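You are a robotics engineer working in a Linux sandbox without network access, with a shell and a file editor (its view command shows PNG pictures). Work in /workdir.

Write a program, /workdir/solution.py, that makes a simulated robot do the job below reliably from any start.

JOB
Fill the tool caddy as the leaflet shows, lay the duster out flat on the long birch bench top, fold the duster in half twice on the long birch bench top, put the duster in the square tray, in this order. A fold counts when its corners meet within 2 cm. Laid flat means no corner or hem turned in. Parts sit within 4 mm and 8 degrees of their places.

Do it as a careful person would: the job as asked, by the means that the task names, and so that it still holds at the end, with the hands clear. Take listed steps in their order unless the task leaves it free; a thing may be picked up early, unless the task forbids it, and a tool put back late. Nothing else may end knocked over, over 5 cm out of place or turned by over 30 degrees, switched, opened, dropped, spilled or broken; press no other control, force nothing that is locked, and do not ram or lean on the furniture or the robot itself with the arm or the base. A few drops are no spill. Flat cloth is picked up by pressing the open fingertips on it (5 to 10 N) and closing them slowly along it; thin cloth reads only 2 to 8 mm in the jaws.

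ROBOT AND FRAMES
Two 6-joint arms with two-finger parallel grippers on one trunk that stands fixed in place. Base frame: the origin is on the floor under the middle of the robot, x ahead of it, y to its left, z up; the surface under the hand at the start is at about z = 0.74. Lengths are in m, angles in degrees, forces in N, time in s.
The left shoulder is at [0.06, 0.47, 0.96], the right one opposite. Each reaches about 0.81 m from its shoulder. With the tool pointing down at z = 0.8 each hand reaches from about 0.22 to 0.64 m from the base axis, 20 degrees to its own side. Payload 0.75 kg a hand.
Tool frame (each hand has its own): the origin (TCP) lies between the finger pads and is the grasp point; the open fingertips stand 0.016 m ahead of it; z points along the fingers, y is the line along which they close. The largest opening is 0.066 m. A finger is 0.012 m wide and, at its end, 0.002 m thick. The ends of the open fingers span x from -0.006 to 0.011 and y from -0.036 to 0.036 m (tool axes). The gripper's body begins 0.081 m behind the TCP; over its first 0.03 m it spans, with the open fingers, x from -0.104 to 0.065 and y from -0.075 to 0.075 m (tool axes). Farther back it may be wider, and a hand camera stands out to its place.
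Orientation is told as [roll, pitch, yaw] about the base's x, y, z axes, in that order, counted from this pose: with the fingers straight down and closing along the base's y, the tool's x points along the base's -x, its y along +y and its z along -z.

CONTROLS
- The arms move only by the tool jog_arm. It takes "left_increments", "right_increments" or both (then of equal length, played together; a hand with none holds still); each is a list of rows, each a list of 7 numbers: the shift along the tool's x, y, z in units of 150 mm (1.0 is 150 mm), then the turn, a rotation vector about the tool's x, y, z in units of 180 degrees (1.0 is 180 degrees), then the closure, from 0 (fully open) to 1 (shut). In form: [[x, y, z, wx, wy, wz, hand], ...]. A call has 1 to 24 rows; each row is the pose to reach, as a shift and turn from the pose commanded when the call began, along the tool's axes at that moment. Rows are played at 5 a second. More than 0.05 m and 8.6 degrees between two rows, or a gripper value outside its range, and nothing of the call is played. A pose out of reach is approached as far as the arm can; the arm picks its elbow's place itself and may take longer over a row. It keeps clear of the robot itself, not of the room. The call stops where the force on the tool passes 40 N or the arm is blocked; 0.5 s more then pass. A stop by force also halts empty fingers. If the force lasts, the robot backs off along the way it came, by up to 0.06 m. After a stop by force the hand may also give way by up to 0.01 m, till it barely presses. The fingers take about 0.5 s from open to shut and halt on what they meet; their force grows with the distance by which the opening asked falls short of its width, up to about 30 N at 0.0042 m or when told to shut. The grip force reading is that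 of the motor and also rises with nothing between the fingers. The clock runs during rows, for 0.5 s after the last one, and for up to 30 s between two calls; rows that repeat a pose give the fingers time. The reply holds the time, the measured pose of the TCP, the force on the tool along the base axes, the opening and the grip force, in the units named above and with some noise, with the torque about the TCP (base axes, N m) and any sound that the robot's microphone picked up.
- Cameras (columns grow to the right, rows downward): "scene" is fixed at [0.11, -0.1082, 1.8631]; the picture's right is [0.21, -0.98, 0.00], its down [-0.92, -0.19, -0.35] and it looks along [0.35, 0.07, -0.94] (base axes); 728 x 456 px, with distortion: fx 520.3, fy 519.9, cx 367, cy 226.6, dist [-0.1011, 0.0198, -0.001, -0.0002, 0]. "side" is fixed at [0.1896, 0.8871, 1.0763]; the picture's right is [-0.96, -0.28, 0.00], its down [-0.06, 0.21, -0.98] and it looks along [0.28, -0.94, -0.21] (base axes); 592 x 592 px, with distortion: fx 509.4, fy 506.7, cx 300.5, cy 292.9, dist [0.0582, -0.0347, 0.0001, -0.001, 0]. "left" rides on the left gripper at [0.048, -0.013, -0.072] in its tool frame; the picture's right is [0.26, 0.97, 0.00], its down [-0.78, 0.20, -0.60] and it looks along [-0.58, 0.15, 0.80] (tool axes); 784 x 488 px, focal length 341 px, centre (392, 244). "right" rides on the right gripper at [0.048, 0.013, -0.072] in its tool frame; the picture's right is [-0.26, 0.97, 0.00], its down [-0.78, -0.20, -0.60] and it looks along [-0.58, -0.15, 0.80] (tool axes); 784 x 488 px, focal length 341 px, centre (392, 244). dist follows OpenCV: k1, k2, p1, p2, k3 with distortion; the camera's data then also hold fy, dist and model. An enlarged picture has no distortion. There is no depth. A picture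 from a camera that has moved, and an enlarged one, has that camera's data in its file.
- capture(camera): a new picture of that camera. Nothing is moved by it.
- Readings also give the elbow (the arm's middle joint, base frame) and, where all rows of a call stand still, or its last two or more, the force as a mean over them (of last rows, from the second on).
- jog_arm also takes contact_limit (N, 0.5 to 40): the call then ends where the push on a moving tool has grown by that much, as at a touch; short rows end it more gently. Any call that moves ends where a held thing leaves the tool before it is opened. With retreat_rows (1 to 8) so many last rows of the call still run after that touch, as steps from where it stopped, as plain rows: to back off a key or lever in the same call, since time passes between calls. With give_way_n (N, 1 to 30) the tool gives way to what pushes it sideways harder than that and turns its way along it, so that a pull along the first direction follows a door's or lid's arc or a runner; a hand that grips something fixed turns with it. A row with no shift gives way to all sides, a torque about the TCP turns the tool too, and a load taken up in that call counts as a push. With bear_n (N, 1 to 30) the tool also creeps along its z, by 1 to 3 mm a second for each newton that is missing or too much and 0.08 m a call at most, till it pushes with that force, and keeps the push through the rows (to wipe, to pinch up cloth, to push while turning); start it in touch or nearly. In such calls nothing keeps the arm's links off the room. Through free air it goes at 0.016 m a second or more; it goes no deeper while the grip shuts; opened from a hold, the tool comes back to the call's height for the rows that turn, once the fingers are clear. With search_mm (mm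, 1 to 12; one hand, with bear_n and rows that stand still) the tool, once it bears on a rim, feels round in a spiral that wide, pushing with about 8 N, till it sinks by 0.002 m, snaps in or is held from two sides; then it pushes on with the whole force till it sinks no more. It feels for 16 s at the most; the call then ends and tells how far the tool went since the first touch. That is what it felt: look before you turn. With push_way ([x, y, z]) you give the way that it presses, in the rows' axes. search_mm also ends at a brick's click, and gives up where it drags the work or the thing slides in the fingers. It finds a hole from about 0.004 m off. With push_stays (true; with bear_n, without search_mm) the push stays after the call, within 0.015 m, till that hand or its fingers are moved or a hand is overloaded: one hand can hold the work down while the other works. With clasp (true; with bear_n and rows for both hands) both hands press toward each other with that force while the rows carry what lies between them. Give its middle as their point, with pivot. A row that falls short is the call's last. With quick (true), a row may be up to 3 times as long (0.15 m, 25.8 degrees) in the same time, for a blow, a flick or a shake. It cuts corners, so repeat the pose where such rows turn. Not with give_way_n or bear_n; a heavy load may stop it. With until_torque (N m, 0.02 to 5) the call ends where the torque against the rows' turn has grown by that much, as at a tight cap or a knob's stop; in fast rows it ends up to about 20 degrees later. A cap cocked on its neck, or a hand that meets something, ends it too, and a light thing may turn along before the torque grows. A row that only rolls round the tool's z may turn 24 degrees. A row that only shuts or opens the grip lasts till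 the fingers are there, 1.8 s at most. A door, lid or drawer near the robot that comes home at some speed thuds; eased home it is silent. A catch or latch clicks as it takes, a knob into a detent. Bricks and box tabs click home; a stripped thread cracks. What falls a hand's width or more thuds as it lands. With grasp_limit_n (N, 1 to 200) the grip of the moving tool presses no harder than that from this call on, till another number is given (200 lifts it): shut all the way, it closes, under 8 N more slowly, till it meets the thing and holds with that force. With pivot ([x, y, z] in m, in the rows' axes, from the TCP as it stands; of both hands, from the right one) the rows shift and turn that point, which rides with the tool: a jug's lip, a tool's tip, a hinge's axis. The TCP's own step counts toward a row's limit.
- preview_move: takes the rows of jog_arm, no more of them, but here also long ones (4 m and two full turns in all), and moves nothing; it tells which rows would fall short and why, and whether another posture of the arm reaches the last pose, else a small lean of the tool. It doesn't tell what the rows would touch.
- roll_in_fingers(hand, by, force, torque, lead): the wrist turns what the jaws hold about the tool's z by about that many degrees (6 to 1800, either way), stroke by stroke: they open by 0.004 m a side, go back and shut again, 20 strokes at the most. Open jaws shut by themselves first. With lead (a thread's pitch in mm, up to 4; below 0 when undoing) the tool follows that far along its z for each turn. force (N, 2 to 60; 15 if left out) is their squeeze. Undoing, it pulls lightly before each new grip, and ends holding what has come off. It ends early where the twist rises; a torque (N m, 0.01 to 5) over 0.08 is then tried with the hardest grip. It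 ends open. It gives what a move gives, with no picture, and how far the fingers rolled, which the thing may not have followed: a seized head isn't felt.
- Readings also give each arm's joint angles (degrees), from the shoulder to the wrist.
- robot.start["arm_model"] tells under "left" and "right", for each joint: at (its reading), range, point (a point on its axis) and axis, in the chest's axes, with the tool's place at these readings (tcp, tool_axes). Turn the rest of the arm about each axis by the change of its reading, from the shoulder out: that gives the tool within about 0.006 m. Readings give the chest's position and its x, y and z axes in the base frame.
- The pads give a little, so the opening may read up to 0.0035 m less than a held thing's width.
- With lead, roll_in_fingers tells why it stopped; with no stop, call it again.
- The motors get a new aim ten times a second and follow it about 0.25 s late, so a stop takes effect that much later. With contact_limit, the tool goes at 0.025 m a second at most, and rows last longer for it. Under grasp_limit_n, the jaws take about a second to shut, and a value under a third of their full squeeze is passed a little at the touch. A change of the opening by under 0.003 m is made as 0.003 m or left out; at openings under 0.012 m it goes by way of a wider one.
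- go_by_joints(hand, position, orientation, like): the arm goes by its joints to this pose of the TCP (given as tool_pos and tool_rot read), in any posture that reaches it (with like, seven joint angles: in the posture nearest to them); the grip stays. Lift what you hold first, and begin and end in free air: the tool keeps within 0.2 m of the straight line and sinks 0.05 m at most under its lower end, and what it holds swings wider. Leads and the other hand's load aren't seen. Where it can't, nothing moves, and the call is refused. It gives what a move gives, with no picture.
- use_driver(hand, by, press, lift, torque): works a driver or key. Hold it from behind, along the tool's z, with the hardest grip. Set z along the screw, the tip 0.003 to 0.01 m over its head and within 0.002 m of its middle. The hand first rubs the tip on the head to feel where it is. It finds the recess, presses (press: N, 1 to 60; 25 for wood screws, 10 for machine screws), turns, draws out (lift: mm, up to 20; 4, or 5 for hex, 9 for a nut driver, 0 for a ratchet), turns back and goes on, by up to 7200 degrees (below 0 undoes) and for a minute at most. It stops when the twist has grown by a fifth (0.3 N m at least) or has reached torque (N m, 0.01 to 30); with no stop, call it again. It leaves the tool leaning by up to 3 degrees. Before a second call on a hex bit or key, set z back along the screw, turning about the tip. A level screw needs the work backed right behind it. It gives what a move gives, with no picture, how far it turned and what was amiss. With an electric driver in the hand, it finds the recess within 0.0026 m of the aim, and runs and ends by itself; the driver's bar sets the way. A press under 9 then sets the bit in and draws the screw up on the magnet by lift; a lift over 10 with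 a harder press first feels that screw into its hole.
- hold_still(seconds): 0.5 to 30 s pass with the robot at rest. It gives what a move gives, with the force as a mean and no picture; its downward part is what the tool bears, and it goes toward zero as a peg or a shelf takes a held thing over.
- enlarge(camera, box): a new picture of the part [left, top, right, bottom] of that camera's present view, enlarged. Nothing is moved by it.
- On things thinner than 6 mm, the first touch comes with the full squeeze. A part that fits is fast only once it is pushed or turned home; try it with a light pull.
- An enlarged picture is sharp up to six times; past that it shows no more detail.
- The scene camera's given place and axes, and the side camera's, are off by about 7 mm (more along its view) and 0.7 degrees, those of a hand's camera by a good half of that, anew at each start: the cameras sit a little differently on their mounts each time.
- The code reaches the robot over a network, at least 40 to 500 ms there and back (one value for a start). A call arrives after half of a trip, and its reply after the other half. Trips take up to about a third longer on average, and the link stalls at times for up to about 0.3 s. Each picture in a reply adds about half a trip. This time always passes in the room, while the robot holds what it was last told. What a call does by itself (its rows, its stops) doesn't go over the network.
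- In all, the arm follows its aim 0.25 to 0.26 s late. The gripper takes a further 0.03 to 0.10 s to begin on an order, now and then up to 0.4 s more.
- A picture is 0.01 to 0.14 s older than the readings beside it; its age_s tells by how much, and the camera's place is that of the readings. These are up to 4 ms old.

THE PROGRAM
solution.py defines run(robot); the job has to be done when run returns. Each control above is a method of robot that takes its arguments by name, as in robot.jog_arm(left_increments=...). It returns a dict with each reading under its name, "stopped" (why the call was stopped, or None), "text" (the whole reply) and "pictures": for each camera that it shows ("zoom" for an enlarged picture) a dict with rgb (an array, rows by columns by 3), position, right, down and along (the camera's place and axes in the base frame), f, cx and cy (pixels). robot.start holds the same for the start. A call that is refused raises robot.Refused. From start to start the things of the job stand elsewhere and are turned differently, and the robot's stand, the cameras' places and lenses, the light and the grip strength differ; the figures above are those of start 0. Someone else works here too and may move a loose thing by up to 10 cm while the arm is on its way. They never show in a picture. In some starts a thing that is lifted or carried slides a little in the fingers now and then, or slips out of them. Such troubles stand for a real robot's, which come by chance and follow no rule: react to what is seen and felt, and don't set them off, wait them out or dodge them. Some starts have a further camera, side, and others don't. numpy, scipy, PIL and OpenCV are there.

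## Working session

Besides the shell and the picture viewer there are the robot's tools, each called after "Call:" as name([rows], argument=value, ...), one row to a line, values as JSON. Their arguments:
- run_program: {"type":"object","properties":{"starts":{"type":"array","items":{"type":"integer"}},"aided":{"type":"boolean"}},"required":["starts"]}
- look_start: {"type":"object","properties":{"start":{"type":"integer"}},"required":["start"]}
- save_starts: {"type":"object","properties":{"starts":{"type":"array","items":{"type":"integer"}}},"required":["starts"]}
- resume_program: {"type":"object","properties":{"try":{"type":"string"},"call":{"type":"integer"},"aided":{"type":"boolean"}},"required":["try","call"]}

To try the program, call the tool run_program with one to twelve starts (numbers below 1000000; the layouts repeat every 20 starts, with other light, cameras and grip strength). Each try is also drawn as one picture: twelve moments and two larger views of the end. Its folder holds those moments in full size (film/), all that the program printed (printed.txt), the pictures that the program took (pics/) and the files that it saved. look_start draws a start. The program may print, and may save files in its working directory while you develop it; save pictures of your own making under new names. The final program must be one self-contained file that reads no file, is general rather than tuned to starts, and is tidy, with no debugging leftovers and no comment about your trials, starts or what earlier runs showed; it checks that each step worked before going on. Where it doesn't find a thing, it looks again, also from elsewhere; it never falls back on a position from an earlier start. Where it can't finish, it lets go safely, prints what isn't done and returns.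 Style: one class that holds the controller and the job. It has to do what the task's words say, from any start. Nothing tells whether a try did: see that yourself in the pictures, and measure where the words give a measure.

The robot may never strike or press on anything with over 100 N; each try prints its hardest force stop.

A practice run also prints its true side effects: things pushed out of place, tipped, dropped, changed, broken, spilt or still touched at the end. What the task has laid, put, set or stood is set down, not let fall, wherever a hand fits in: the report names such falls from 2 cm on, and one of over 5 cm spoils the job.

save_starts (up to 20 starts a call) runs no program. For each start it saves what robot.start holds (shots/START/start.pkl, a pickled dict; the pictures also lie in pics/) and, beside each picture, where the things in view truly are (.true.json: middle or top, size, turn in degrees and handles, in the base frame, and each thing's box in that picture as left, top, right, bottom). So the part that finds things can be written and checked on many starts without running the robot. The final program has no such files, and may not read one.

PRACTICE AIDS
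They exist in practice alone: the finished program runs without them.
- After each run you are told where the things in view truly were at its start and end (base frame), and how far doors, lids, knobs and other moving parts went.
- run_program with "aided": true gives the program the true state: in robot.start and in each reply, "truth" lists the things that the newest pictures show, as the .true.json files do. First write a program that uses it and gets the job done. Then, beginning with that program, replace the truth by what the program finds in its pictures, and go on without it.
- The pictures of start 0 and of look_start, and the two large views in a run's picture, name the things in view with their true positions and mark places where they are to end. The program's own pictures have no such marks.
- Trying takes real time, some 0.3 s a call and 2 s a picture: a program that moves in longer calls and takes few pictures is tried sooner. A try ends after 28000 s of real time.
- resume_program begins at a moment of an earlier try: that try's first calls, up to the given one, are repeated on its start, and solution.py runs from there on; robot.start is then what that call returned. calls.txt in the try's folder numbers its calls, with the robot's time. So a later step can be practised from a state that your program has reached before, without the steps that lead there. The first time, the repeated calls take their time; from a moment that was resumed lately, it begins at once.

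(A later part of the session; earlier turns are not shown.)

View /workdir/v/a.png

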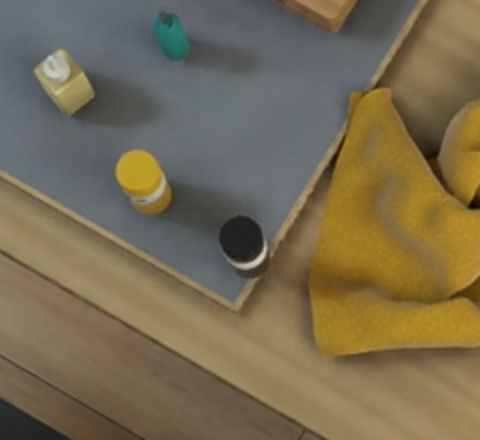

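```bash
cd /workdir && wc -l parts/*.py && cat parts/00_head.py parts/10_motion.py
```

```text
  227 parts/00_head.py
  273 parts/10_motion.py
  286 parts/20_camera.py
  106 parts/30_parts.py
  191 parts/40_caddy.py
  362 parts/50_cloth_moves.py
  150 parts/60_flatten.py
  113 parts/70_fold.py
   56 parts/80_work.py
 1764 total
"""Fill the tool caddy, then flatten the duster, fold it twice and put it in the tray.

Lengths are in metres, angles in radians unless a name says otherwise, and poses are
4 x 4 matrices in the base frame.
"""
from collections import namedtuple
from itertools import permutations, product
from types import SimpleNamespace as Record

import cv2
import numpy as np
from scipy import ndimage
from scipy.optimize import least_squares
from scipy.spatial.transform import Rotation

# The robot.
HANDS = ("left", "right")
SIDE = {"left": -1.0, "right": 1.0}
DEGREE = np.pi / 180
UP = np.array([0.0, 0.0, 1.0])
FINGERS_DOWN = np.diag([-1.0, 1.0, -1.0])
FLANGE = np.array([[0.0, 0.0, 1.0], [0.0, 1.0, 0.0], [-1.0, 0.0, 0.0]])
JOINT_LOW = DEGREE * np.array([-165, -95, 34, -100, 20, -168])
JOINT_HIGH = DEGREE * np.array([165, 64, 165, 100, 120, 168])
JOINT_PLAY = DEGREE * np.array([[-0.3, -0.75, -0.4, -0.14, -0.14, -0.14],
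                                [0.3, 0.5, 0.3, 0.14, 0.14, 0.14]])
JOINT_GIVE = 0.42 * DEGREE
PARKED = DEGREE * np.array([80, -20, 115, 0, 85, 0])
STAND = (0.2, 0.85)
REACH = 0.768
FULL_OPENING = 0.066
FINGERTIP = 0.016
HAND_CAMERA = np.array([0.048, 0.0, -0.072])

# The bench and the things on it.
BENCH = 0.74
BOARD = np.array([0.30, 0.25, 0.009])
CADDY = np.array([0.092, 0.172, 0.034])
BOARD_TOP = BENCH + BOARD[2]
CADDY_TOP = BOARD_TOP + CADDY[2]
TRAY = np.array([0.23, 0.23, 0.025])
WOOD = np.array([0.28, -0.42])
GREY = np.array([-0.03, 0.05])
# The caddy's holes as the leaflet shows them from above, and the coloured rings round them.
HOLES = {
    "red tube": (0.023, -0.056), "blue tube": (0.023, 0.0), "black tube": (0.023, 0.056),
    "yellow tube": (-0.023, 0.056), "dropper": (-0.023, 0.0), "punch": (-0.023, -0.056),
}
RINGS = {
    "red tube": (0.01685, (0.90, 0.46)), "blue tube": (0.01685, (-0.96, 1.13)),
    "black tube": (0.01685, (-0.27, 0.46)), "yellow tube": (0.01685, (-0.07, -0.77)),
    "punch": (0.01285, (-1.04, 0.31)),
}
# The parts, in the leaflet's order. Each is a profile of (height, half width, material up to there).
PARTS = {colour + " tube": [(0, 0.012, colour), (0.001, 0.013, colour), (0.032, 0.013, colour),
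                            (0.049, 0.013, "white"), (0.067, 0.0133, colour), (0.068, 0.0124, colour),
                            (0.068, 0, colour)] for colour in ("red", "blue", "black", "yellow")}
PARTS["dropper"] = [(0, 0.0105, "cream"), (0.0015, 0.012, "cream"), (0.0505, 0.012, "cream"),
                    (0.052, 0.0105, "cream"), (0.052, 0.0075, "cream"), (0.0615, 0.0075, "white"),
                    (0.066, 0.0032, "white"), (0.08, 0.0016, "white"), (0.08, 0, "white")]
PARTS["punch"] = [(0, 0.0078, "teal"), (0.0012, 0.009, "teal"), (0.0505, 0.009, "teal"),
                  (0.0595, 0.004, "teal"), (0.0595, 0.002, "teal"), (0.084, 0.002, "steel"),
                  (0.084, 0, "steel")]
# Materials: their tint, how pale it may look, and the range of their brightness (see shades).
MATERIALS = {
    "red": (1.15, 0.05, 0.4, 3.8, 5.2), "blue": (-0.68, 0.72, 0.5, 4.0, 5.3),
    "yellow": (0.22, -1.22, 0.55, 4.0, 5.3), "teal": (-0.82, -0.03, 0.5, 4.0, 5.1),
    "black": (0.02, 0.01, 0, 3.0, 4.2), "white": (0.02, -0.04, 0, 5.15, 6.0),
    "cream": (0.09, -0.34, 0.85, 4.6, 5.5), "steel": (0.01, -0.04, 0, 4.2, 5.1),
}
HOLE_DEPTH = 0.024
GRIP_HEIGHT = 0.05
DUSTER = 0.30
MOST_LAYS = 30
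MOST_ROUNDS = 5
STEPS = ["fill the caddy", "lay the duster flat", "fold it once", "fold it again", "put it in the tray"]
CORNERS = np.array([(-1, 1, 0), (-1, -1, 0), (1, -1, 0), (1, 1, 0)])

# A place to pinch cloth: the opening, the degrees that the pleat may be off, how sure it is to be a
# corner, the slope by which the fingertip on that side is to stand lower than the other, and the way
# toward the fingertip that is to stand still while the jaws close.
Grip = namedtuple("Grip", "point width leeway trust dip still", defaults=(0.0, np.zeros(3), np.zeros(3)))


def turn(vector):
    """The rotation matrix of a rotation vector."""
    return cv2.Rodrigues(np.array(vector, float))[0]


def turn_of(axes):
    """The rotation vector of a rotation matrix."""
    return Rotation.from_matrix(axes).as_rotvec()


def frame(position=(0, 0, 0), axes=np.eye(3)):
    pose = np.eye(4)
    pose[:3, :3], pose[:3, 3] = axes, position
    return pose


def nudge(six):
    """The pose made of a shift and a rotation vector."""
    return frame(six[:3], turn(six[3:]))


def difference(start, end):
    """The shift and rotation vector from one pose to another, in the axes of the first."""
    step = np.linalg.inv(start) @ end
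    return np.r_[step[:3, 3], turn_of(step[:3, :3])]


def carry(pose, points):
    return np.asarray(points) @ pose[:3, :3].T + pose[:3, 3]


def shifted(pose, shift):
    return frame(pose[:3, 3] + shift, pose[:3, :3])


def at_height(point, height):
    return np.array([point[0], point[1], height])


def pointing(yaw=0.0, lean=0.0, roll=0.0):
    """Tool axes with the fingers down, leaning toward the heading yaw."""
    return turn([0, 0, yaw]) @ turn([0, -lean, 0]) @ turn([roll, 0, 0]) @ FINGERS_DOWN


def length(vectors):
    return np.linalg.norm(vectors, axis=-1)


def unit(vectors):
    return vectors / np.maximum(length(vectors), 1e-12)[..., None]


def heading(vector):
    return np.arctan2(vector[1], vector[0])


def wrapped(angle):
    return (angle + np.pi) % (2 * np.pi) - np.pi


def spin(angle):
    return frame(axes=turn(angle * UP))


def circle(count):
    angles = np.arange(count) * 2 * np.pi / count
    return np.c_[np.cos(angles), np.sin(angles), np.zeros(count)]


def shades(rgb, blur=0.7):
    """Per pixel: log red over green, log blue over green, and log brightness."""
    logs = np.log(cv2.GaussianBlur(rgb.astype(np.float32), (0, 0), blur) + 10)
    red, green, blue = cv2.split(logs)
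    return cv2.merge([red - green, blue - green, (red + green + blue) / 3])


def likeness(colours, materials):
    """From 0 to 1, how well shades fit rows of the table of materials."""
    materials = np.asarray(materials)
    tint, bright = materials[..., :2], colours[..., 2]
    share = np.clip((colours[..., :2] * tint).sum(-1) / (tint ** 2).sum(-1), materials[..., 2], 1.15)
    hue = length(colours[..., :2] - share[..., None] * tint) / (0.11 + 0.08 * length(tint))
    light = (bright - np.clip(bright, materials[..., 3], materials[..., 4])) / 0.25
    return np.nan_to_num(np.exp(-(hue ** 2 + light ** 2) / 2))


def project(view, points, pose=None):
    """The pixels of points in a view, whose camera may be given another pose."""
    pose = view.pose if pose is None else pose
    local = (np.asarray(points) - pose[:3, 3]) @ pose[:3, :3]
    plane = local[..., :2] / np.maximum(local[..., 2:], 1e-3)
    if view.bend is not None:
        square = np.minimum((plane ** 2).sum(-1, keepdims=True), 2.0)
        plane = plane * (1 + view.bend[0] * square + view.bend[1] * square ** 2)
    return plane * view.focal + view.centre


def sample(image, pixels):
    """The image's values at pixels, NaN outside it."""
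    count = pixels.size // 2
    grid = np.resize(pixels.astype(np.float32), (count // 1000 + 1, 1000, 2))
    values = cv2.remap(image, grid, None, cv2.INTER_LINEAR, borderValue=(np.nan,) * 4)
    return values.reshape(-1, *image.shape[2:])[:count].reshape(pixels.shape[:-1] + image.shape[2:])


def ground(low, high, height, cell):
    """A grid of points on a level plane; rows go along x and columns along y."""
    x, y = np.meshgrid(np.arange(low[0], high[0], cell), np.arange(low[1], high[1], cell),
                       indexing="ij")
    return np.dstack([x, y, np.full_like(x, height)])


def annulus(inner, outer, cell):
    """A filter kernel that averages between two radii."""
    reach = int(0.026 / cell)
    radius = np.hypot(*np.mgrid[-reach:reach + 1, -reach:reach + 1]) * cell
    kernel = ((radius >= inner) & (radius <= outer)).astype(np.float32)
    return kernel / kernel.sum()


def mesh(profile):
    """The facets of a part, and each facet's four borders, which run anticlockwise round it."""
    rims = [(0, 0, profile[0][2])]
    for height, radius, material in profile:
        pieces = 1 + int((height - rims[-1][0]) / 0.007)
        rims += [(*rim, material) for rim in np.linspace(rims[-1][:2], (height, radius), pieces + 1)[1:]]
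    spokes = circle(24)
    square = np.minimum(1 / np.abs(spokes).max(1, keepdims=True), 1.34)
    corners = np.array([spokes * radius * (square if material == "cream" and radius > 0.01 else 1)
                        + height * UP for height, radius, material in rims])
    onward = np.roll(corners, -1, 1)
    starts = np.array([corners[:-1], onward[:-1], onward[1:], corners[1:]]).reshape(4, -1, 3)
    index = np.arange(starts.shape[1]).reshape(-1, 24)
    beyond = np.array([np.r_[index[:1], index[:-1]], np.roll(index, -1, 1),
                       np.r_[index[1:], index[-1:]], np.roll(index, 1, 1)]).ravel()
    middles, normals = starts.mean(0), np.cross(starts[2] - starts[0], starts[3] - starts[1])
    own = np.tile(index.ravel(), 4)
    materials = np.repeat([MATERIALS[material] for *_, material in rims[1:]], 24, 0)
    return Record(height=profile[-1][0], radius=profile[1][1], middles=middles, normals=normals,
                  own=own, beyond=beyond, materials=materials[own],
                  differ=(materials[own] != materials[beyond]).any(1),
                  convex=((middles[beyond] - middles[own]) * normals[own]).sum(1) < 1e-12,
                  ends=np.stack([starts, np.roll(starts, -1, 0)], 2).reshape(-1, 2, 3))

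class Job:
    """The arms' controller and the job. A step that cannot be done raises RuntimeError."""

    def __init__(self, robot):
        self.robot = robot
        self.state = robot.start
        self.links = {hand: self.measure_links(hand) for hand in HANDS}
        self.offsets = {hand: np.zeros(6) for hand in HANDS}
        self.lead = {hand: np.zeros(6) for hand in HANDS}
        self.closure = {hand: 0.0 for hand in HANDS}
        self.mounts = {camera: np.zeros(6) for camera in HANDS + ("scene",)}
        self.casts = {camera: np.zeros(3, np.float32) for camera in self.mounts}
        self.scene = None
        self.scene = self.view("scene", robot.start["pictures"]["scene"])
        self.sightings = []
        self.caddy = self.board = self.tray = self.origin = None
        self.parts, self.undone = {}, list(STEPS)
        self.pleats, self.released, self.smoothed, self.misses = {}, [], [], 0
        self.chance = np.random.default_rng(1)
        self.shapes = {name: mesh(profile) for name, profile in PARTS.items()}

    # ---- Kinematics ----

    def measure_links(self, hand):
        model = self.robot.start["arm_model"][hand]
        shoulder, elbow, wrist = np.array(model["point"])[[1, 3, 5]]
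        upper = elbow - shoulder
        outward = upper @ turn([0, 0, SIDE[hand] * model["at"][0] * DEGREE])[:, 0]
        return Record(shoulder=shoulder + self.state["chest position"], upper=length(upper),
                      crook=np.arctan2(outward, upper[2]) - model["at"][1] * DEGREE,
                      fore=length(wrist - elbow), hand=length(model["tcp"] - wrist))

    def forward(self, hand, joints):
        """The tool's pose at six joint angles."""
        links, side = self.links[hand], SIDE[hand]
        waist = turn([0, 0, side * joints[0]])
        fore = waist @ turn([0, joints[1] + joints[2] - np.pi / 2, 0])
        axes = (fore @ turn([side * joints[3], 0, 0]) @ turn([0, joints[4], 0])
                @ turn([side * joints[5], 0, 0]) @ FLANGE)
        upper = waist @ turn([0, joints[1] + links.crook, 0]) @ UP
        return frame(links.shoulder + links.upper * upper + links.fore * fore[:, 0]
                     + links.hand * axes[:, 2], axes)

    def inverse(self, hand, pose):
        """The joint angles for a tool pose; out of reach, the arm is stretched toward it."""
        links, side = self.links[hand], SIDE[hand]
        wrist = pose[:3, 3] - links.hand * pose[:3, 2] - links.shoulder
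        cosine = (wrist @ wrist - links.upper ** 2 - links.fore ** 2) / (2 * links.upper * links.fore)
        bend = np.arccos(np.clip(cosine, -1, 1))
        raised = np.arctan2(length(wrist[:2]), wrist[2]) - np.arctan2(
            links.fore * np.sin(bend), links.upper + links.fore * np.cos(bend))
        fore = turn([0, 0, heading(wrist)]) @ turn([0, raised + bend - np.pi / 2, 0])
        rest = fore.T @ pose[:3, :3] @ FLANGE.T
        return np.array([side * heading(wrist), raised - links.crook, bend + links.crook,
                         side * np.arctan2(rest[1, 0], -rest[2, 0]),
                         np.arccos(np.clip(rest[0, 0], -1, 1)),
                         side * np.arctan2(rest[0, 1], rest[0, 2])])

    def slack(self, hand, *poses):
        """How far the joints stay from their limits at these poses; negative if out of reach."""
        joints = np.array([self.inverse(hand, pose) for pose in poses])
        return min((joints - JOINT_LOW).min(), (JOINT_HIGH - joints).min())

    def read_joints(self, hand):
        angles = Rotation.from_euler("xyz", self.state[hand + "_tool_rot"], degrees=True)
        return self.inverse(hand, frame(self.state[hand + "_tool_pos"],
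                                        angles.as_matrix() @ FINGERS_DOWN))

    def joints(self, hand):
        return self.read_joints(hand) + self.offsets[hand]

    def pose(self, hand):
        """Where the tool truly is, as far as the calibration tells."""
        return self.forward(hand, self.joints(hand))

    def opening(self, hand):
        return self.state[hand + "_gripper_width"]

    # ---- Motion ----

    def call(self, control, **arguments):
        reply = getattr(self.robot, control)(**arguments)
        if "left_tool_pos" in reply:
            self.state = reply
        return reply

    def play(self, courses, closures=None, **options):
        """Play rows of joint angles for one or both hands; tells why they were stopped, if so.

        Friction leaves each joint behind its command, so the command is kept ahead by that play.
        """
        courses = {hand: np.c_[course, np.broadcast_to((closures or self.closure)[hand], len(course))]
                   for hand, course in courses.items()}
        while all(map(len, courses.values())):
            rows, aims = {}, {}
            for hand, course in self.subdivide(courses).items():
                last, lead, wanted = self.joints(hand), self.lead[hand], self.lead[hand]
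                start = self.forward(hand, last + lead - self.offsets[hand])
                rows[hand + "_increments"], courses[hand] = [], course[24:]
                for joints, grip in zip(course[:24, :6], course[:24, 6]):
                    wanted = np.clip(wanted + 3 * (joints - last), np.minimum(wanted, JOINT_PLAY[0]),
                                     np.maximum(wanted, JOINT_PLAY[1]))
                    lead = lead + np.clip(wanted - lead, -0.7 * DEGREE, 0.7 * DEGREE)
                    step = difference(start, self.forward(hand, joints + lead - self.offsets[hand]))
                    rows[hand + "_increments"].append(
                        np.r_[step[:3] / 0.15, step[3:] / np.pi, grip].tolist())
                    last, aims[hand] = joints, (joints + lead, float(grip))
            stopped = self.call("jog_arm", **rows, **options)["stopped"]
            for hand, (aim, grip) in aims.items():
                self.lead[hand] = np.clip(aim - self.joints(hand), *JOINT_PLAY) * (not stopped)
                self.lead[hand][1:3] = self.strain(hand)
                self.closure[hand] = grip
            if stopped:
                return stopped
        return None

    def subdivide(self, courses):
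        """Put rows in between wherever a course would step farther than a row may."""
        courses = {hand: np.vstack([np.r_[self.joints(hand), course[0, 6]], course])
                   for hand, course in courses.items()}
        count = len(next(iter(courses.values())))
        pieces = [max(self.rows_needed(hand, np.linspace(*course[row:row + 2, :6], 3), 0.036, 6.4)
                      for hand, course in courses.items()) for row in range(count - 1)]
        times = [row + piece / many for row, many in enumerate(pieces) for piece in range(1, many + 1)]
        return {hand: np.array([np.interp(times, range(count), column) for column in course.T]).T
                for hand, course in courses.items()}

    def strain(self, hand):
        """How far the shoulder's and elbow's commands lead the joints, judged by the force."""
        links, joints = self.links[hand], self.joints(hand)
        waist = turn([0, 0, SIDE[hand] * joints[0]])
        elbow = links.shoulder + links.upper * waist @ turn([0, joints[1] + links.crook, 0]) @ UP
        levers = carry(self.pose(hand), -links.hand * UP) - [links.shoulder, elbow]
        return -JOINT_GIVE * np.cross(levers, self.state[hand + "_wrist_force"]) @ waist[:, 1]

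    def eased(self, hand, pose, pivot=0.0, margin=-0.04):
        """The pose, tilted outward about a point of the tool's axis until it is within reach."""
        point = carry(pose, pivot * UP)
        outward = unit(at_height(point - self.links[hand].shoulder, 0))
        best = (-np.inf, pose)
        for tilt in range(80):
            axes = turn(np.cross(outward, UP) * tilt * DEGREE) @ pose[:3, :3]
            tilted = frame(point - pivot * axes[:, 2], axes)
            slack = self.slack(hand, tilted)
            if slack > best[0]:
                best = (slack, tilted)
            if slack > margin:
                break
        if self.inverse(hand, best[1])[2] < JOINT_LOW[2] - 0.08:
            return self.eased(hand, shifted(pose, -0.01 * outward), pivot, margin)
        return best[1]

    def between(self, hand, start, end, fractions):
        """Joint rows along a straight line, turning the way that the wrist can follow."""
        change = self.inverse(hand, end) - self.inverse(hand, start)
        spin = SIDE[hand] * (change[0] - change[5]) * UP
        tilt = turn_of(turn(-spin) @ end[:3, :3] @ start[:3, :3].T)
        margin = min(-0.04, self.slack(hand, start, end) - 0.01)
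        poses = [frame(start[:3, 3] + part * (end[:3, 3] - start[:3, 3]),
                       turn(part * spin) @ turn(part * tilt) @ start[:3, :3]) for part in fractions]
        return [self.inverse(hand, self.eased(hand, pose, margin=margin)) for pose in poses]

    def rows_needed(self, hand, course, stride, degrees=5.5):
        poses = [self.forward(hand, joints) for joints in course]
        steps = np.array([difference(a, b) for a, b in zip(poses, poses[1:])])
        size = max(length(steps[:, :3]).max() / stride, length(steps[:, 3:]).max() / DEGREE / degrees)
        return max(1, int(np.ceil(size * len(steps) - 0.01)))

    def move(self, paths, stride=0.031, **options):
        """Take hands through their waypoints together, in straight lines."""
        paths = {hand: [self.pose(hand)] + list(np.reshape(path, (-1, 4, 4)))
                 for hand, path in paths.items()}
        courses = {hand: [] for hand in paths}
        legs = len(next(iter(paths.values()))) - 1
        for leg in range(legs):
            ends = {hand: path[leg:leg + 2] for hand, path in paths.items()}
            count = max(self.rows_needed(hand, self.between(hand, *pair, np.linspace(0, 1, 7)), stride)
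                        for hand, pair in ends.items())
            fractions = np.arange(1, count + 1) / count
            if leg == 0 and count > 2:
                fractions = np.r_[0.35 / count, fractions]
            if leg == legs - 1 and count > 1:
                fractions = np.r_[fractions[:-1], 1 - 0.3 / count, 1, 1]
            for hand, pair in ends.items():
                courses[hand] += self.between(hand, *pair, fractions)
        return self.play(courses, **options)

    def settle(self, goals, tolerance=0.003, tries=3):
        """Correct small misses until the hands rest at their goals; tells the miss that is left."""
        for left in range(tries, -1, -1):
            misses = {hand: difference(goal, self.pose(hand)) for hand, goal in goals.items()}
            misses = {hand: np.hypot(length(miss[:3]), 0.05 * length(miss[3:]))
                      for hand, miss in misses.items()}
            off = {hand: goals[hand] for hand in goals if misses[hand] > tolerance}
            if not off or not left:
                return max(misses.values())
            self.move(off)

    def trim(self, hand, spot, target, tolerance=0.001, tries=5):
        """Swing the wrist, which has the least play, until a spot of the tool is over a target."""
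        for _ in range(tries):
            pose = self.pose(hand)
            miss = at_height(target - carry(pose, spot), 0)
            if length(miss) < tolerance:
                return
            wrist = carry(pose, -self.links[hand].hand * UP)
            lever = carry(pose, spot) - wrist
            swing = turn(0.7 * np.cross(UP, miss) / lever[2])
            self.move({hand: frame(wrist + swing @ (pose[:3, 3] - wrist), swing @ pose[:3, :3])})

    def creep(self, hand, spot, shift):
        """Shift a spot of the tool a little; sideways by swinging the wrist, which has least play."""
        pose = self.pose(hand)
        point = carry(pose, spot)
        lever = point - carry(pose, -self.links[hand].hand * UP)
        swing = turn(np.cross(UP, shift) / min(lever[2], -0.15))
        axes = swing @ pose[:3, :3]
        step = difference(pose, frame(point + shift - axes @ spot, axes))
        count = 1 + int(length(shift) / 0.003)
        return self.call("jog_arm", **{hand + "_increments": [
            [*map(float, np.r_[step[:3] / 0.15, step[3:] / np.pi] * row / count), self.closure[hand]]
            for row in range(1, count + 1)]})["stopped"]

    def lower(self, hand, spot, target, tolerance, gate=0.0):
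        """Lower a spot of the tool to a target in small steps; tells how far above it that ended.

        The spot is kept over the target, and passes the height `gate` only once it is well so.
        It ends early where the arm no longer follows, which means a light touch.
        """
        lag, waits = 0.0, 0
        miss = target - carry(self.pose(hand), spot)
        for _ in range(36):
            height, aside = -miss[2], at_height(miss, 0)
            if height < 0.0015 or lag > (0.004 if self.strain(hand)[0] > 1.6 * DEGREE else 0.012):
                break
            down = min(np.clip(0.5 * abs(height - gate), 0.003, 0.012), height + 0.001)
            if height < gate - 0.003:
                aside *= length(aside) > 0.002
            elif height < gate + 0.006 and length(aside) > tolerance and waits < 5:
                down, waits = 0.0005, waits + 1
            if self.creep(hand, spot, 0.7 * aside - down * UP):
                break
            miss = target - carry(self.pose(hand), spot)
            lag = max(0.0, lag + down - (height + miss[2])) * (self.strain(hand)[0] > 0.4 * DEGREE)
        self.lead[hand][1:3] = self.strain(hand)
        return -miss[2]

    def set_opening(self, hands, width, rows=2, **options):
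        for_all = np.full(rows, 1 - width / FULL_OPENING)
        return self.play({hand: [self.joints(hand)] * rows for hand in hands},
                         {hand: for_all for hand in hands}, **options)

    def route(self, hand, goal, height):
        """Waypoints up to a safe height, across and down."""
        here = self.pose(hand)
        return [self.eased(hand, shifted(pose, UP * max(0, height - pose[2, 3])))
                for pose in (here, goal)] + [goal]

    def travel(self, goals, height=0.93, tolerance=0.004):
        """Bring hands to their goals over the top of everything on the bench."""
        stopped = self.move({hand: self.route(hand, goal, height) for hand, goal in goals.items()})
        if not stopped:
            self.settle(goals, tolerance)
        return stopped

    def park(self, *hands):
        """Take hands back over the robot's own stand, out of the scene camera's way."""
        goals = {hand: self.forward(hand, PARKED) for hand in hands}
        goals = {hand: goal for hand, goal in goals.items()
                 if length(goal[:3, 3] - self.pose(hand)[:3, 3]) > 0.03}
        if goals:
            self.travel(goals, 0.97, 0.03)
```

```bash
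cd /workdir && cat parts/50_cloth_moves.py
```

```text
    # ---- Seeing and handling cloth ----

    def choose_ground(self):
        """Fix the near left corner of the square between board and tray on which the duster is laid."""
        board = carry(self.board, CORNERS * BOARD / 2)
        spare = board[:, 1].min() - carry(self.tray, CORNERS * TRAY / 2)[:, 1].max() - DUSTER
        self.origin = np.array([max(board[:, 0].min() - 0.01, STAND[0] + 0.09),
                                board[:, 1].min() - np.clip(spare / 2, 0.01, 0.025), BENCH])

    def spot(self, ahead, across, height=0.0):
        """A point over the duster's square, counted from its near left corner."""
        return self.origin + (ahead, -across, height)

    def find_cloth(self, middle, reach, cell):
        """A view of the whole duster, a grid on the bench, its shades, and which of it is duster."""
        for _ in range(5):
            low, high = middle[:2] - reach, middle[:2] + reach
            view = self.look_down(low, high)
            grid = ground(low, high, BENCH + 0.003, cell)
            colours = np.nan_to_num(sample(view.shades, project(view, grid)))
            blue = colours[..., 1]
            yellow = np.median(blue[(blue < -0.1) & (blue > -0.5)]) - blue
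            labels, _ = ndimage.label(ndimage.binary_opening(yellow > 0.17, iterations=2))
            sizes = np.bincount(labels[(labels > 0) & (yellow > 0.45)], minlength=1)
            mask = ndimage.binary_fill_holes(labels == sizes.argmax())
            if sizes.max() * cell ** 2 < 0.002:
                middle, reach = self.spot(0.25, 0.15), (0.4, 0.7)
            elif mask.sum() > mask[3:-3, 3:-3].sum() or np.max(reach) > 0.5:
                middle, reach = grid[mask].mean(0), 0.33
            else:
                return view, grid, colours, mask
        raise RuntimeError("the duster was not found")

    def see_cloth(self, middle=None, reach=0.3):
        """The duster's outline as seen from above, with its tips and its corners from the near left on."""
        self.park(*set(HANDS) - set(self.pleats))
        cell = 0.001
        view, grid, colours, mask = self.find_cloth(self.spot(0.19, 0.19) if middle is None else middle, reach, cell)
        contour = max(cv2.findContours(np.uint8(mask), cv2.RETR_EXTERNAL, cv2.CHAIN_APPROX_NONE)[0],
                      key=len)[:, 0, ::-1]
        core = ndimage.binary_erosion(mask, iterations=4)
        cloth = Record(view=view, outline=grid[tuple(contour.T)], inside=grid[core], light=colours[core, 2],
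                       middle=grid[mask].mean(0), share=mask.sum() * (cell / DUSTER) ** 2,
                       yaw=((cv2.minAreaRect(np.float32(contour))[2] + 45) % 90 - 45) * DEGREE)
        cover = cv2.filter2D(np.float32(mask), -1, annulus(0, 0.025, cell))[tuple(contour.T)]
        cover = ndimage.gaussian_filter1d(cover, 2, mode="wrap")
        peaks = (cover == ndimage.minimum_filter1d(cover, 41, mode="wrap")) & (cover < 0.45)
        cloth.tips = [self.describe_tip(cloth, index) for index in np.flatnonzero(peaks)]
        self.find_corners(cloth)
        return cloth

    def describe_tip(self, cloth, index):
        """A point of the outline, the way into the cloth, and how much it looks like a bare corner."""
        point = cloth.outline[index]
        ways = [[unit(np.subtract(*cloth.outline.take(index + way * np.array(arc), 0, mode="wrap")))
                 for way in (-1, 1)] for arc in ((22, 4), (75, 25))]
        angle, broad = (np.degrees(np.arccos(np.clip(before @ after, -1, 1))) for before, after in ways)
        near = np.argsort(length(cloth.inside - point))[:400]
        square = max(np.exp(-((angle - 91) / 14) ** 2), 0.7 * np.exp(-((broad - 91) / 14) ** 2))
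        return Record(point=point, index=index, angle=angle,
                      inward=unit(unit(cloth.inside[near].mean(0) - point) + sum(ways[0])),
                      trust=square * min(1.0, 0.04 / cloth.light[near].std()))

    def find_corners(self, cloth):
        """Where the duster's sides would meet, and how far its outline falls short of these corners."""
        axes = turn(cloth.yaw * UP)
        corners, ends = [], []
        for signs in CORNERS:
            points = cloth.outline @ axes * signs
            near = length(points - points[points.sum(1).argmax()]) < 0.05
            corners.append(at_height(axes @ (points[near].max(0) * signs), BENCH))
            ends.append(at_height(cloth.outline[points.sum(1) > points.sum(1).max() - 0.002].mean(0), BENCH))
        cloth.corners, cloth.ends = np.array(corners), np.array(ends)
        cloth.gaps = length((cloth.outline - cloth.corners[:, None])[..., :2]).min(1)
        cloth.sides = length(np.roll(cloth.corners, -1, 0) - cloth.corners)

    def fingertip(self, hand):
        return carry(self.pose(hand), FINGERTIP * UP)

    def outward(self, hand, point):
        return heading(point - self.links[hand].shoulder)

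    def plan_pinch(self, hand, grip, along, other=None, either_way=False):
        """A pinch of a pleat with about the heading `along`, clear of all else; None if there is no room."""
        outward, point = self.outward(hand, grip.point), at_height(grip.point, BENCH)
        options = [(abs(lean) + 0.03 * swerve ** 2 + 12 * (1 - np.cos(along + (swerve + flip) * DEGREE - outward))
                    + (0 if either_way else flip / 4), along + (swerve + flip) * DEGREE, lean * DEGREE, swerve * DEGREE)
                   for swerve, flip, lean in product(range(-grip.leeway, grip.leeway + 1, 15), (0, 180),
                                                     range(-35, 36, 7))]
        points = self.gripper(grip.width)
        for _, yaw, lean, swerve in sorted(options):
            axes = pointing(yaw, lean)
            axes = turn(np.cross(UP, axes[:, 1]) * (axes[:, 1] @ grip.dip)) @ axes
            pose = frame(point - FINGERTIP * axes[:, 2], axes)
            if self.slack(hand, pose, shifted(pose, 0.05 * UP)) > 0.03:
                outside = carry(pose, points)
                if self.clearance(outside) > 0.002 and (
                        other is None or length(outside[:, None] - other.outside).min() > 0.04):
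                    return Record(hand=hand, point=point, pose=pose, outside=outside, width=grip.width,
                                  trust=grip.trust, along=along, yaw=outward + wrapped(yaw - outward),
                                  sweep=at_height(axes[:, 1], 0) * (axes[:, 1] @ grip.still) * grip.width / 2,
                                  swerve=swerve, tilt=np.zeros(3))
        return None

    def plan_pair(self, left, right):
        """Pinches for both hands with their pleats in line; None if there is no room."""
        along = heading(right.point - left.point)
        first = self.plan_pinch("left", left, along)
        second = first and self.plan_pinch("right", right, along, first)
        return second and (first, second)

    def tip_grip(self, tip):
        """A deep grip just inside a tip."""
        depth = min(0.0125 / np.sin(tip.angle * DEGREE / 2 + 0.01), 0.024) + 0.005 * min(self.misses, 2)
        return Grip(tip.point + depth * tip.inward, 0.036, 75, tip.trust)

    def hem_grip(self, cloth, corner, toward, trust=0.0, inset=0.016):
        """A shallow grip of the hem that runs from a corner toward a point."""
        along = unit(at_height(toward - corner, 0))
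        inward = unit(np.cross(UP, along) * (np.cross(UP, along) @ (cloth.middle - corner)))
        point = cloth.outline[length(cloth.outline - corner - inset * along + 0.006 * inward).argmin()]
        return Grip(point + (0.004 + 0.004 * min(self.misses, 2)) * inward, 0.028, 30, trust, -2 * DEGREE * inward)

    def pressing(self, hand, pose, force):
        """The joint angles to command so that the fingertips press straight down at a pose."""
        joints = self.inverse(hand, pose)
        sinks = np.array([carry(pose, FINGERTIP * UP)[2] - carry(self.forward(hand, joints + 0.001 * step),
                                                                 FINGERTIP * UP)[2] for step in np.eye(6)])
        return joints + JOINT_GIVE * force * sinks / 0.001

    def pinch(self, *plans, again=True):
        """Take the cloth with one or both hands, if need be `again`; tells whether all took it."""
        self.pleats.update({plan.hand: plan for plan in plans})
        self.smoothed = []
        self.park(*set(HANDS) - set(self.pleats))
        for plan in plans:
            self.closure[plan.hand] = 1 - plan.width / FULL_OPENING
        self.move({plan.hand: self.route(plan.hand, shifted(plan.pose, 0.05 * UP), 0.87) for plan in plans})
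        self.gather(plans)
        if empty := [plan for plan in plans if again and not self.has_cloth(plan.hand)]:
            self.move({plan.hand: shifted(plan.pose, 0.035 * UP) for plan in empty}, stride=0.015)
            self.set_opening([plan.hand for plan in empty], empty[0].width + 0.006)
            self.gather(empty)
        taken = all(map(self.has_cloth, self.pleats))
        self.misses = 0 if taken else self.misses + 1
        return taken

    def gather(self, plans, force=4):
        """Press the open fingertips on the cloth and close them along it."""
        self.move({plan.hand: shifted(plan.pose, 0.012 * UP) for plan in plans}, stride=0.015)
        lows, courses, closings = {}, {}, {}
        for plan in plans:
            hand = plan.hand
            self.trim(hand, FINGERTIP * UP, plan.point, 0.0015, 2)
            lows[hand] = shifted(self.pose(hand), UP * (BENCH - self.fingertip(hand)[2]))
            touch, press = self.inverse(hand, lows[hand]), self.pressing(hand, lows[hand], force)
            lows[hand] = shifted(lows[hand], plan.sweep)
            swept = self.pressing(hand, lows[hand], force)
            courses[hand] = [*np.linspace(self.joints(hand), touch, 3)[1:], *np.linspace(touch, press, 4), press,
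                             *np.linspace(press, swept, 9), swept, swept]
            closings[hand] = np.r_[[self.closure[hand]] * 8, np.linspace(self.closure[hand], 1, 9), 1]
        if self.play(courses, closings, grasp_limit_n=25):
            self.play({hand: course[-3:] for hand, course in courses.items()})
        self.move({hand: shifted(low, 0.006 * UP) for hand, low in lows.items()}, stride=0.005)
        for plan in plans:
            self.pinched(plan)

    def smooth(self, pin, outward):
        """Pin the cloth with one fingertip while the other one strokes it outward; tells if there was room."""
        hands = sorted(HANDS, key=lambda hand: length(pin - self.links[hand].shoulder))
        plans = (self.plan_pinch(hand, Grip(pin + outward * width / 2, width, leeway, 0.0, -2.5 * DEGREE * outward),
                                 heading(outward) + np.pi / 2, either_way=True)
                 for leeway, width, hand in product((15, 45), (0.066, 0.054), hands))
        plan = next(filter(None, plans), None)
        if plan:
            widths = np.linspace(0.004, plan.width, 10)
            outward = at_height(plan.pose[:3, 1], 0) * np.sign(plan.pose[:3, 1] @ outward)
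            self.rub(plan.hand, [shifted(plan.pose, outward * (width - plan.width) / 2) for width in widths], widths)
        return plan is not None

    def slide(self, cloth, shift, swing=0.0):
        """Press both fingertips on the duster near its leading edge, and draw and turn it on the bench."""
        way = unit(shift)
        point = cloth.middle + way * (((cloth.outline - cloth.middle) @ way).max() - 0.045)
        hands = sorted(HANDS, key=lambda hand: length(point - self.links[hand].shoulder))
        plans = (self.plan_pinch(hand, Grip(point, 0.06, 30), heading(way), either_way=True) for hand in hands)
        plan = next(filter(None, plans), None)
        if plan:
            hand, lever = plan.hand, plan.pose[:3, 3] - at_height(cloth.middle, BENCH)
            poses = [frame(plan.pose[:3, 3] + part * shift + turn(part * swing * UP) @ lever - lever,
                           turn(part * swing * UP) @ plan.pose[:3, :3])
                     for part in np.linspace(0, 1, 4 + int(length(shift) / 0.008))]
            self.rub(hand, poses, [plan.width] * len(poses))

    def rub(self, hand, poses, widths):
        """Press the fingertips lightly on the cloth, take them through poses and openings, and lift them."""
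        self.park(*set(HANDS) - {hand})
        self.closure[hand] = 1 - widths[0] / FULL_OPENING
        self.move({hand: self.route(hand, shifted(poses[0], 0.05 * UP), 0.85) + [shifted(poses[0], 0.015 * UP)]})
        rows = [self.pressing(hand, pose, 2) for pose in poses]
        self.play({hand: [*np.linspace(self.joints(hand), rows[0], 6)[1:], *rows, rows[-1]]},
                  {hand: 1 - np.r_[[widths[0]] * 5, widths, widths[-1]] / FULL_OPENING})
        self.move({hand: self.eased(hand, shifted(self.pose(hand), 0.05 * UP))}, stride=0.015)

    def has_cloth(self, hand):
        return 0.0005 < self.opening(hand) < 0.016

    def holding_pose(self, hand, point):
        """The tool pose with the fingertips at a point and the pleat about as wanted."""
        outward, pleat = self.outward(hand, point), self.pleats[hand]
        axes = turn(pleat.tilt) @ pointing(np.clip(pleat.yaw, outward - 2.3, outward + 2.3))
        return self.eased(hand, frame(point - FINGERTIP * axes[:, 2], axes), FINGERTIP, 0.06)

    def lead_cloth(self, paths, stride=0.025):
        """Take fingertips through points; tells whether the hands still have the cloth."""
        paths = {hand: list(path) for hand, path in paths.items()}
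        for _ in range(3):
            if not all(map(self.has_cloth, paths)):
                return False
            if not self.move({hand: [self.holding_pose(hand, point) for point in path]
                              for hand, path in paths.items()}, stride):
                break
            hand, path = next(iter(paths.items()))
            here = self.fingertip(hand)
            legs = [length(here - a) + length(here - b) - length(a - b) for a, b in zip(path, path[1:])]
            done = 1 + int(np.argmin(legs)) if legs and min(legs) < 0.01 else 0
            paths = {hand: path[done:] for hand, path in paths.items()}
        return all(map(self.has_cloth, paths))

    def let_go(self):
        """Open the hands that are at the cloth and lift them; what still hangs is laid down first."""
        if not self.pleats:
            return
        holding = [hand for hand in self.pleats if self.has_cloth(hand)]
        if len(holding) == 1 and self.fingertip(holding[0])[2] > BENCH + 0.045:
            self.park(*set(self.pleats) - set(holding))
            height = self.fingertip(holding[0])[2] - BENCH
            self.lead_cloth({holding[0]: [self.spot(0.2, 0.14, max(height, 0.15)), self.spot(0.04, 0.06, 0.012)]})
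            self.pleats = {holding[0]: self.pleats[holding[0]]}
        if not self.misses:
            self.released = [Record(point=at_height(self.fingertip(hand), BENCH), trust=self.pleats[hand].trust)
                             for hand in holding]
        self.set_opening(self.pleats, 0.024, 3)
        self.move({hand: [self.eased(hand, shifted(self.pose(hand), height * UP)) for height in (0.012, 0.07)]
                   for hand in self.pleats})
        self.pleats = {}

    def drag_out(self, plan):
        """Let the duster hang from one tip and lay it out behind that tip."""
        if self.pinch(plan) and self.lead_cloth({"right": [self.fingertip("right") + 0.15 * UP]}):
            plan.yaw = wrapped(plan.yaw - plan.along - 50 * DEGREE) + 15 * DEGREE
            self.lead_cloth({"right": [self.spot(*point) for point in (
                (0.24, 0.28, 0.44), (0.42, 0.35, 0.44), (0.42, 0.33, 0.39),
                (0.3, 0.235, 0.3), (0.07, 0.075, 0.06), (0.02, 0.04, 0.012))]}, 0.031)
        self.let_go()

    def lead_pair(self, path, span, skew=0.0):
        """Take the hands through points (ahead, height), the right one `skew` farther along the cloth."""
        onward = [unit(np.array([max(0.0, 0.14 - height), 0, -height])) for _, height in path]
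        return self.lead_cloth({hand: [self.spot(ahead, (DUSTER + SIDE[hand] * span) / 2, height)
                                       + SIDE[hand] * skew / 2 * way for (ahead, height), way in zip(path, onward)]
                                for hand in HANDS})

    def hoist(self, left, right):
        """Lift the pinched duster clear of the bench and draw it taut; tells how far apart the hands are."""
        apart = self.fingertip("right") - self.fingertip("left")
        span = min(length(apart) - 0.01, 0.265)
        middle = (self.fingertip("right") + self.fingertip("left")) / 2
        swing = wrapped(-np.pi / 2 - heading(apart))
        steps = 1 + int(abs(swing) / 0.5)
        for step in range(steps + 1):
            centre = middle + step / steps * (self.spot(0.12, DUSTER / 2) - middle)
            centre[2] = BENCH + 0.14 + 0.2 * step / steps
            half = span / 2 * turn(swing * step / steps * UP) @ unit(at_height(apart, 0))
            for plan in (left, right):
                plan.yaw += swing / steps * (step > 0)
            self.lead_cloth({hand: [centre + SIDE[hand] * half] for hand in HANDS}, 0.031)
        for span in np.linspace(min(span + 0.012, 0.265), 0.266, 2 + int((0.255 - span) / 0.014)):
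            self.lead_pair([(0.12, 0.34)], span)
            apart = length(self.fingertip("left") - self.fingertip("right"))
            if span - apart > 0.007:
                return apart
        return span

    def hem_lengths(self, cloth):
        """How much of the duster lies beyond the left and the right grip, going by its far corners."""
        return np.array([DUSTER - length((corner - self.fingertip(hand)) @ turn(cloth.yaw * UP)[:, :1])
                         for hand, corner in zip(HANDS, cloth.corners[:1:-1])])

    def spread(self, *plans):
        """Hold the duster taut by two points and lay it down, square, by drawing it toward the robot."""
        if self.pinch(*plans):
            span = self.hoist(self.pleats["left"], self.pleats["right"])
            shoulder = self.links["left"].shoulder - self.origin
            far = min(0.36, self.board[0, 3] + 0.235 - self.origin[0],
                      shoulder[0] + np.sqrt(REACH ** 2 - (shoulder[1] + (DUSTER - span) / 2) ** 2))
            path, skew, end = [], 0.0, 0.02
            for _ in range(2):
                path += [(far - 0.06, 0.345), (far, 0.31), (far - 0.05, 0.255), (min(0.22, far - 0.125), 0.195),
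                         (min(0.07, far - 0.28), 0.05), (min(0.04, far - 0.295), 0.01)]
                if not self.lead_pair(path, span, skew):
                    break
                cloth = self.see_cloth()
                hems = self.hem_lengths(cloth)
                self.say('hems', hems * 1000, round(cloth.yaw / DEGREE), round(span, 3))
                if cloth.sides[2] < 0.26 or cloth.sides[2] > 0.31 or hems.max() > 0.075:
                    break
                end = np.clip(hems.mean(), 0.02, 0.04)
                if path[0][1] < 0.3 or abs(hems[1] - hems[0]) < 0.012:
                    break
                path, skew = [(0.1, 0.2)], hems[1] - hems[0]
            self.lead_pair([(min(end, far - 0.295), 0.01)], span, skew)
        self.let_go()

    def plan_in_turn(self, left, right):
        """The first of two pinches on the left hem that have no room at once; None if that is no help."""
        along = heading(right.point - left.point)
        return (abs(along) < 50 * DEGREE and left.point[0] < self.origin[0] + 0.1
                and self.plan_pinch("right", right._replace(point=right.point - (0.04, 0, 0)), along)
                and self.plan_pinch("left", left, along))

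    def spread_in_turn(self, left, grip):
        """Take the near corner and draw it aside, which gives the right hand room at the far one."""
        aside = self.spot(-0.035, max(self.origin[1] - left.point[1] - 0.06, -0.05), 0.042)
        if self.pinch(left) and self.lead_cloth({"left": [left.point + 0.03 * UP, aside]}):
            cloth = self.see_cloth()
            expected = grip.point - (0.015, 0, 0)
            tips = [tip.point for tip in cloth.tips if length(tip.point - expected) < 0.07 and tip.angle < 130]
            corner = min(tips or cloth.outline, key=lambda point: length(point - expected))
            along = heading(corner - aside)
            left.yaw += wrapped(along - left.along)
            left.outside = carry(self.pose("left"), self.gripper(0))
            right = self.plan_pinch("right", self.hem_grip(cloth, corner, aside, grip.trust), along, left)
            self.say('second', round(length(corner - grip.point) * 1000), bool(right))
            if right:
                return self.spread(right)
            self.lead_cloth({"left": [self.spot(0.01, 0.015, 0.012)]})
        self.let_go()

    def draw_near(self, span, goal, skew=0.0):
        """Lift the held hem until the far one has slid to `goal` ahead; gives the duster as it is seen then."""
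        height = np.clip((0.26 - goal) / 0.7, 0.03, 0.14)
        for _ in range(4):
            if not self.lead_pair([(-0.01, height)], span, skew):
                return None
            cloth = self.see_cloth()
            right, left = cloth.corners[2:, 0] - self.origin[0] - goal
            if left < 0.008 and right < 0.015:
                break
            height = min(height + 0.6 * (left + right), 0.19)
            skew = np.clip(skew + left - right, -0.04, 0.04)
        return cloth

    def take_near_hem(self, plans, again=True):
        """Pinch the near corners and hold them square; tells how far apart they are, or None."""
        if not self.pinch(*plans, again=again):
            return None
        apart = plans[1].point - plans[0].point
        for plan in plans:
            plan.yaw += wrapped(-np.pi / 2 - heading(apart))
        return min(length(apart), 0.268)
```

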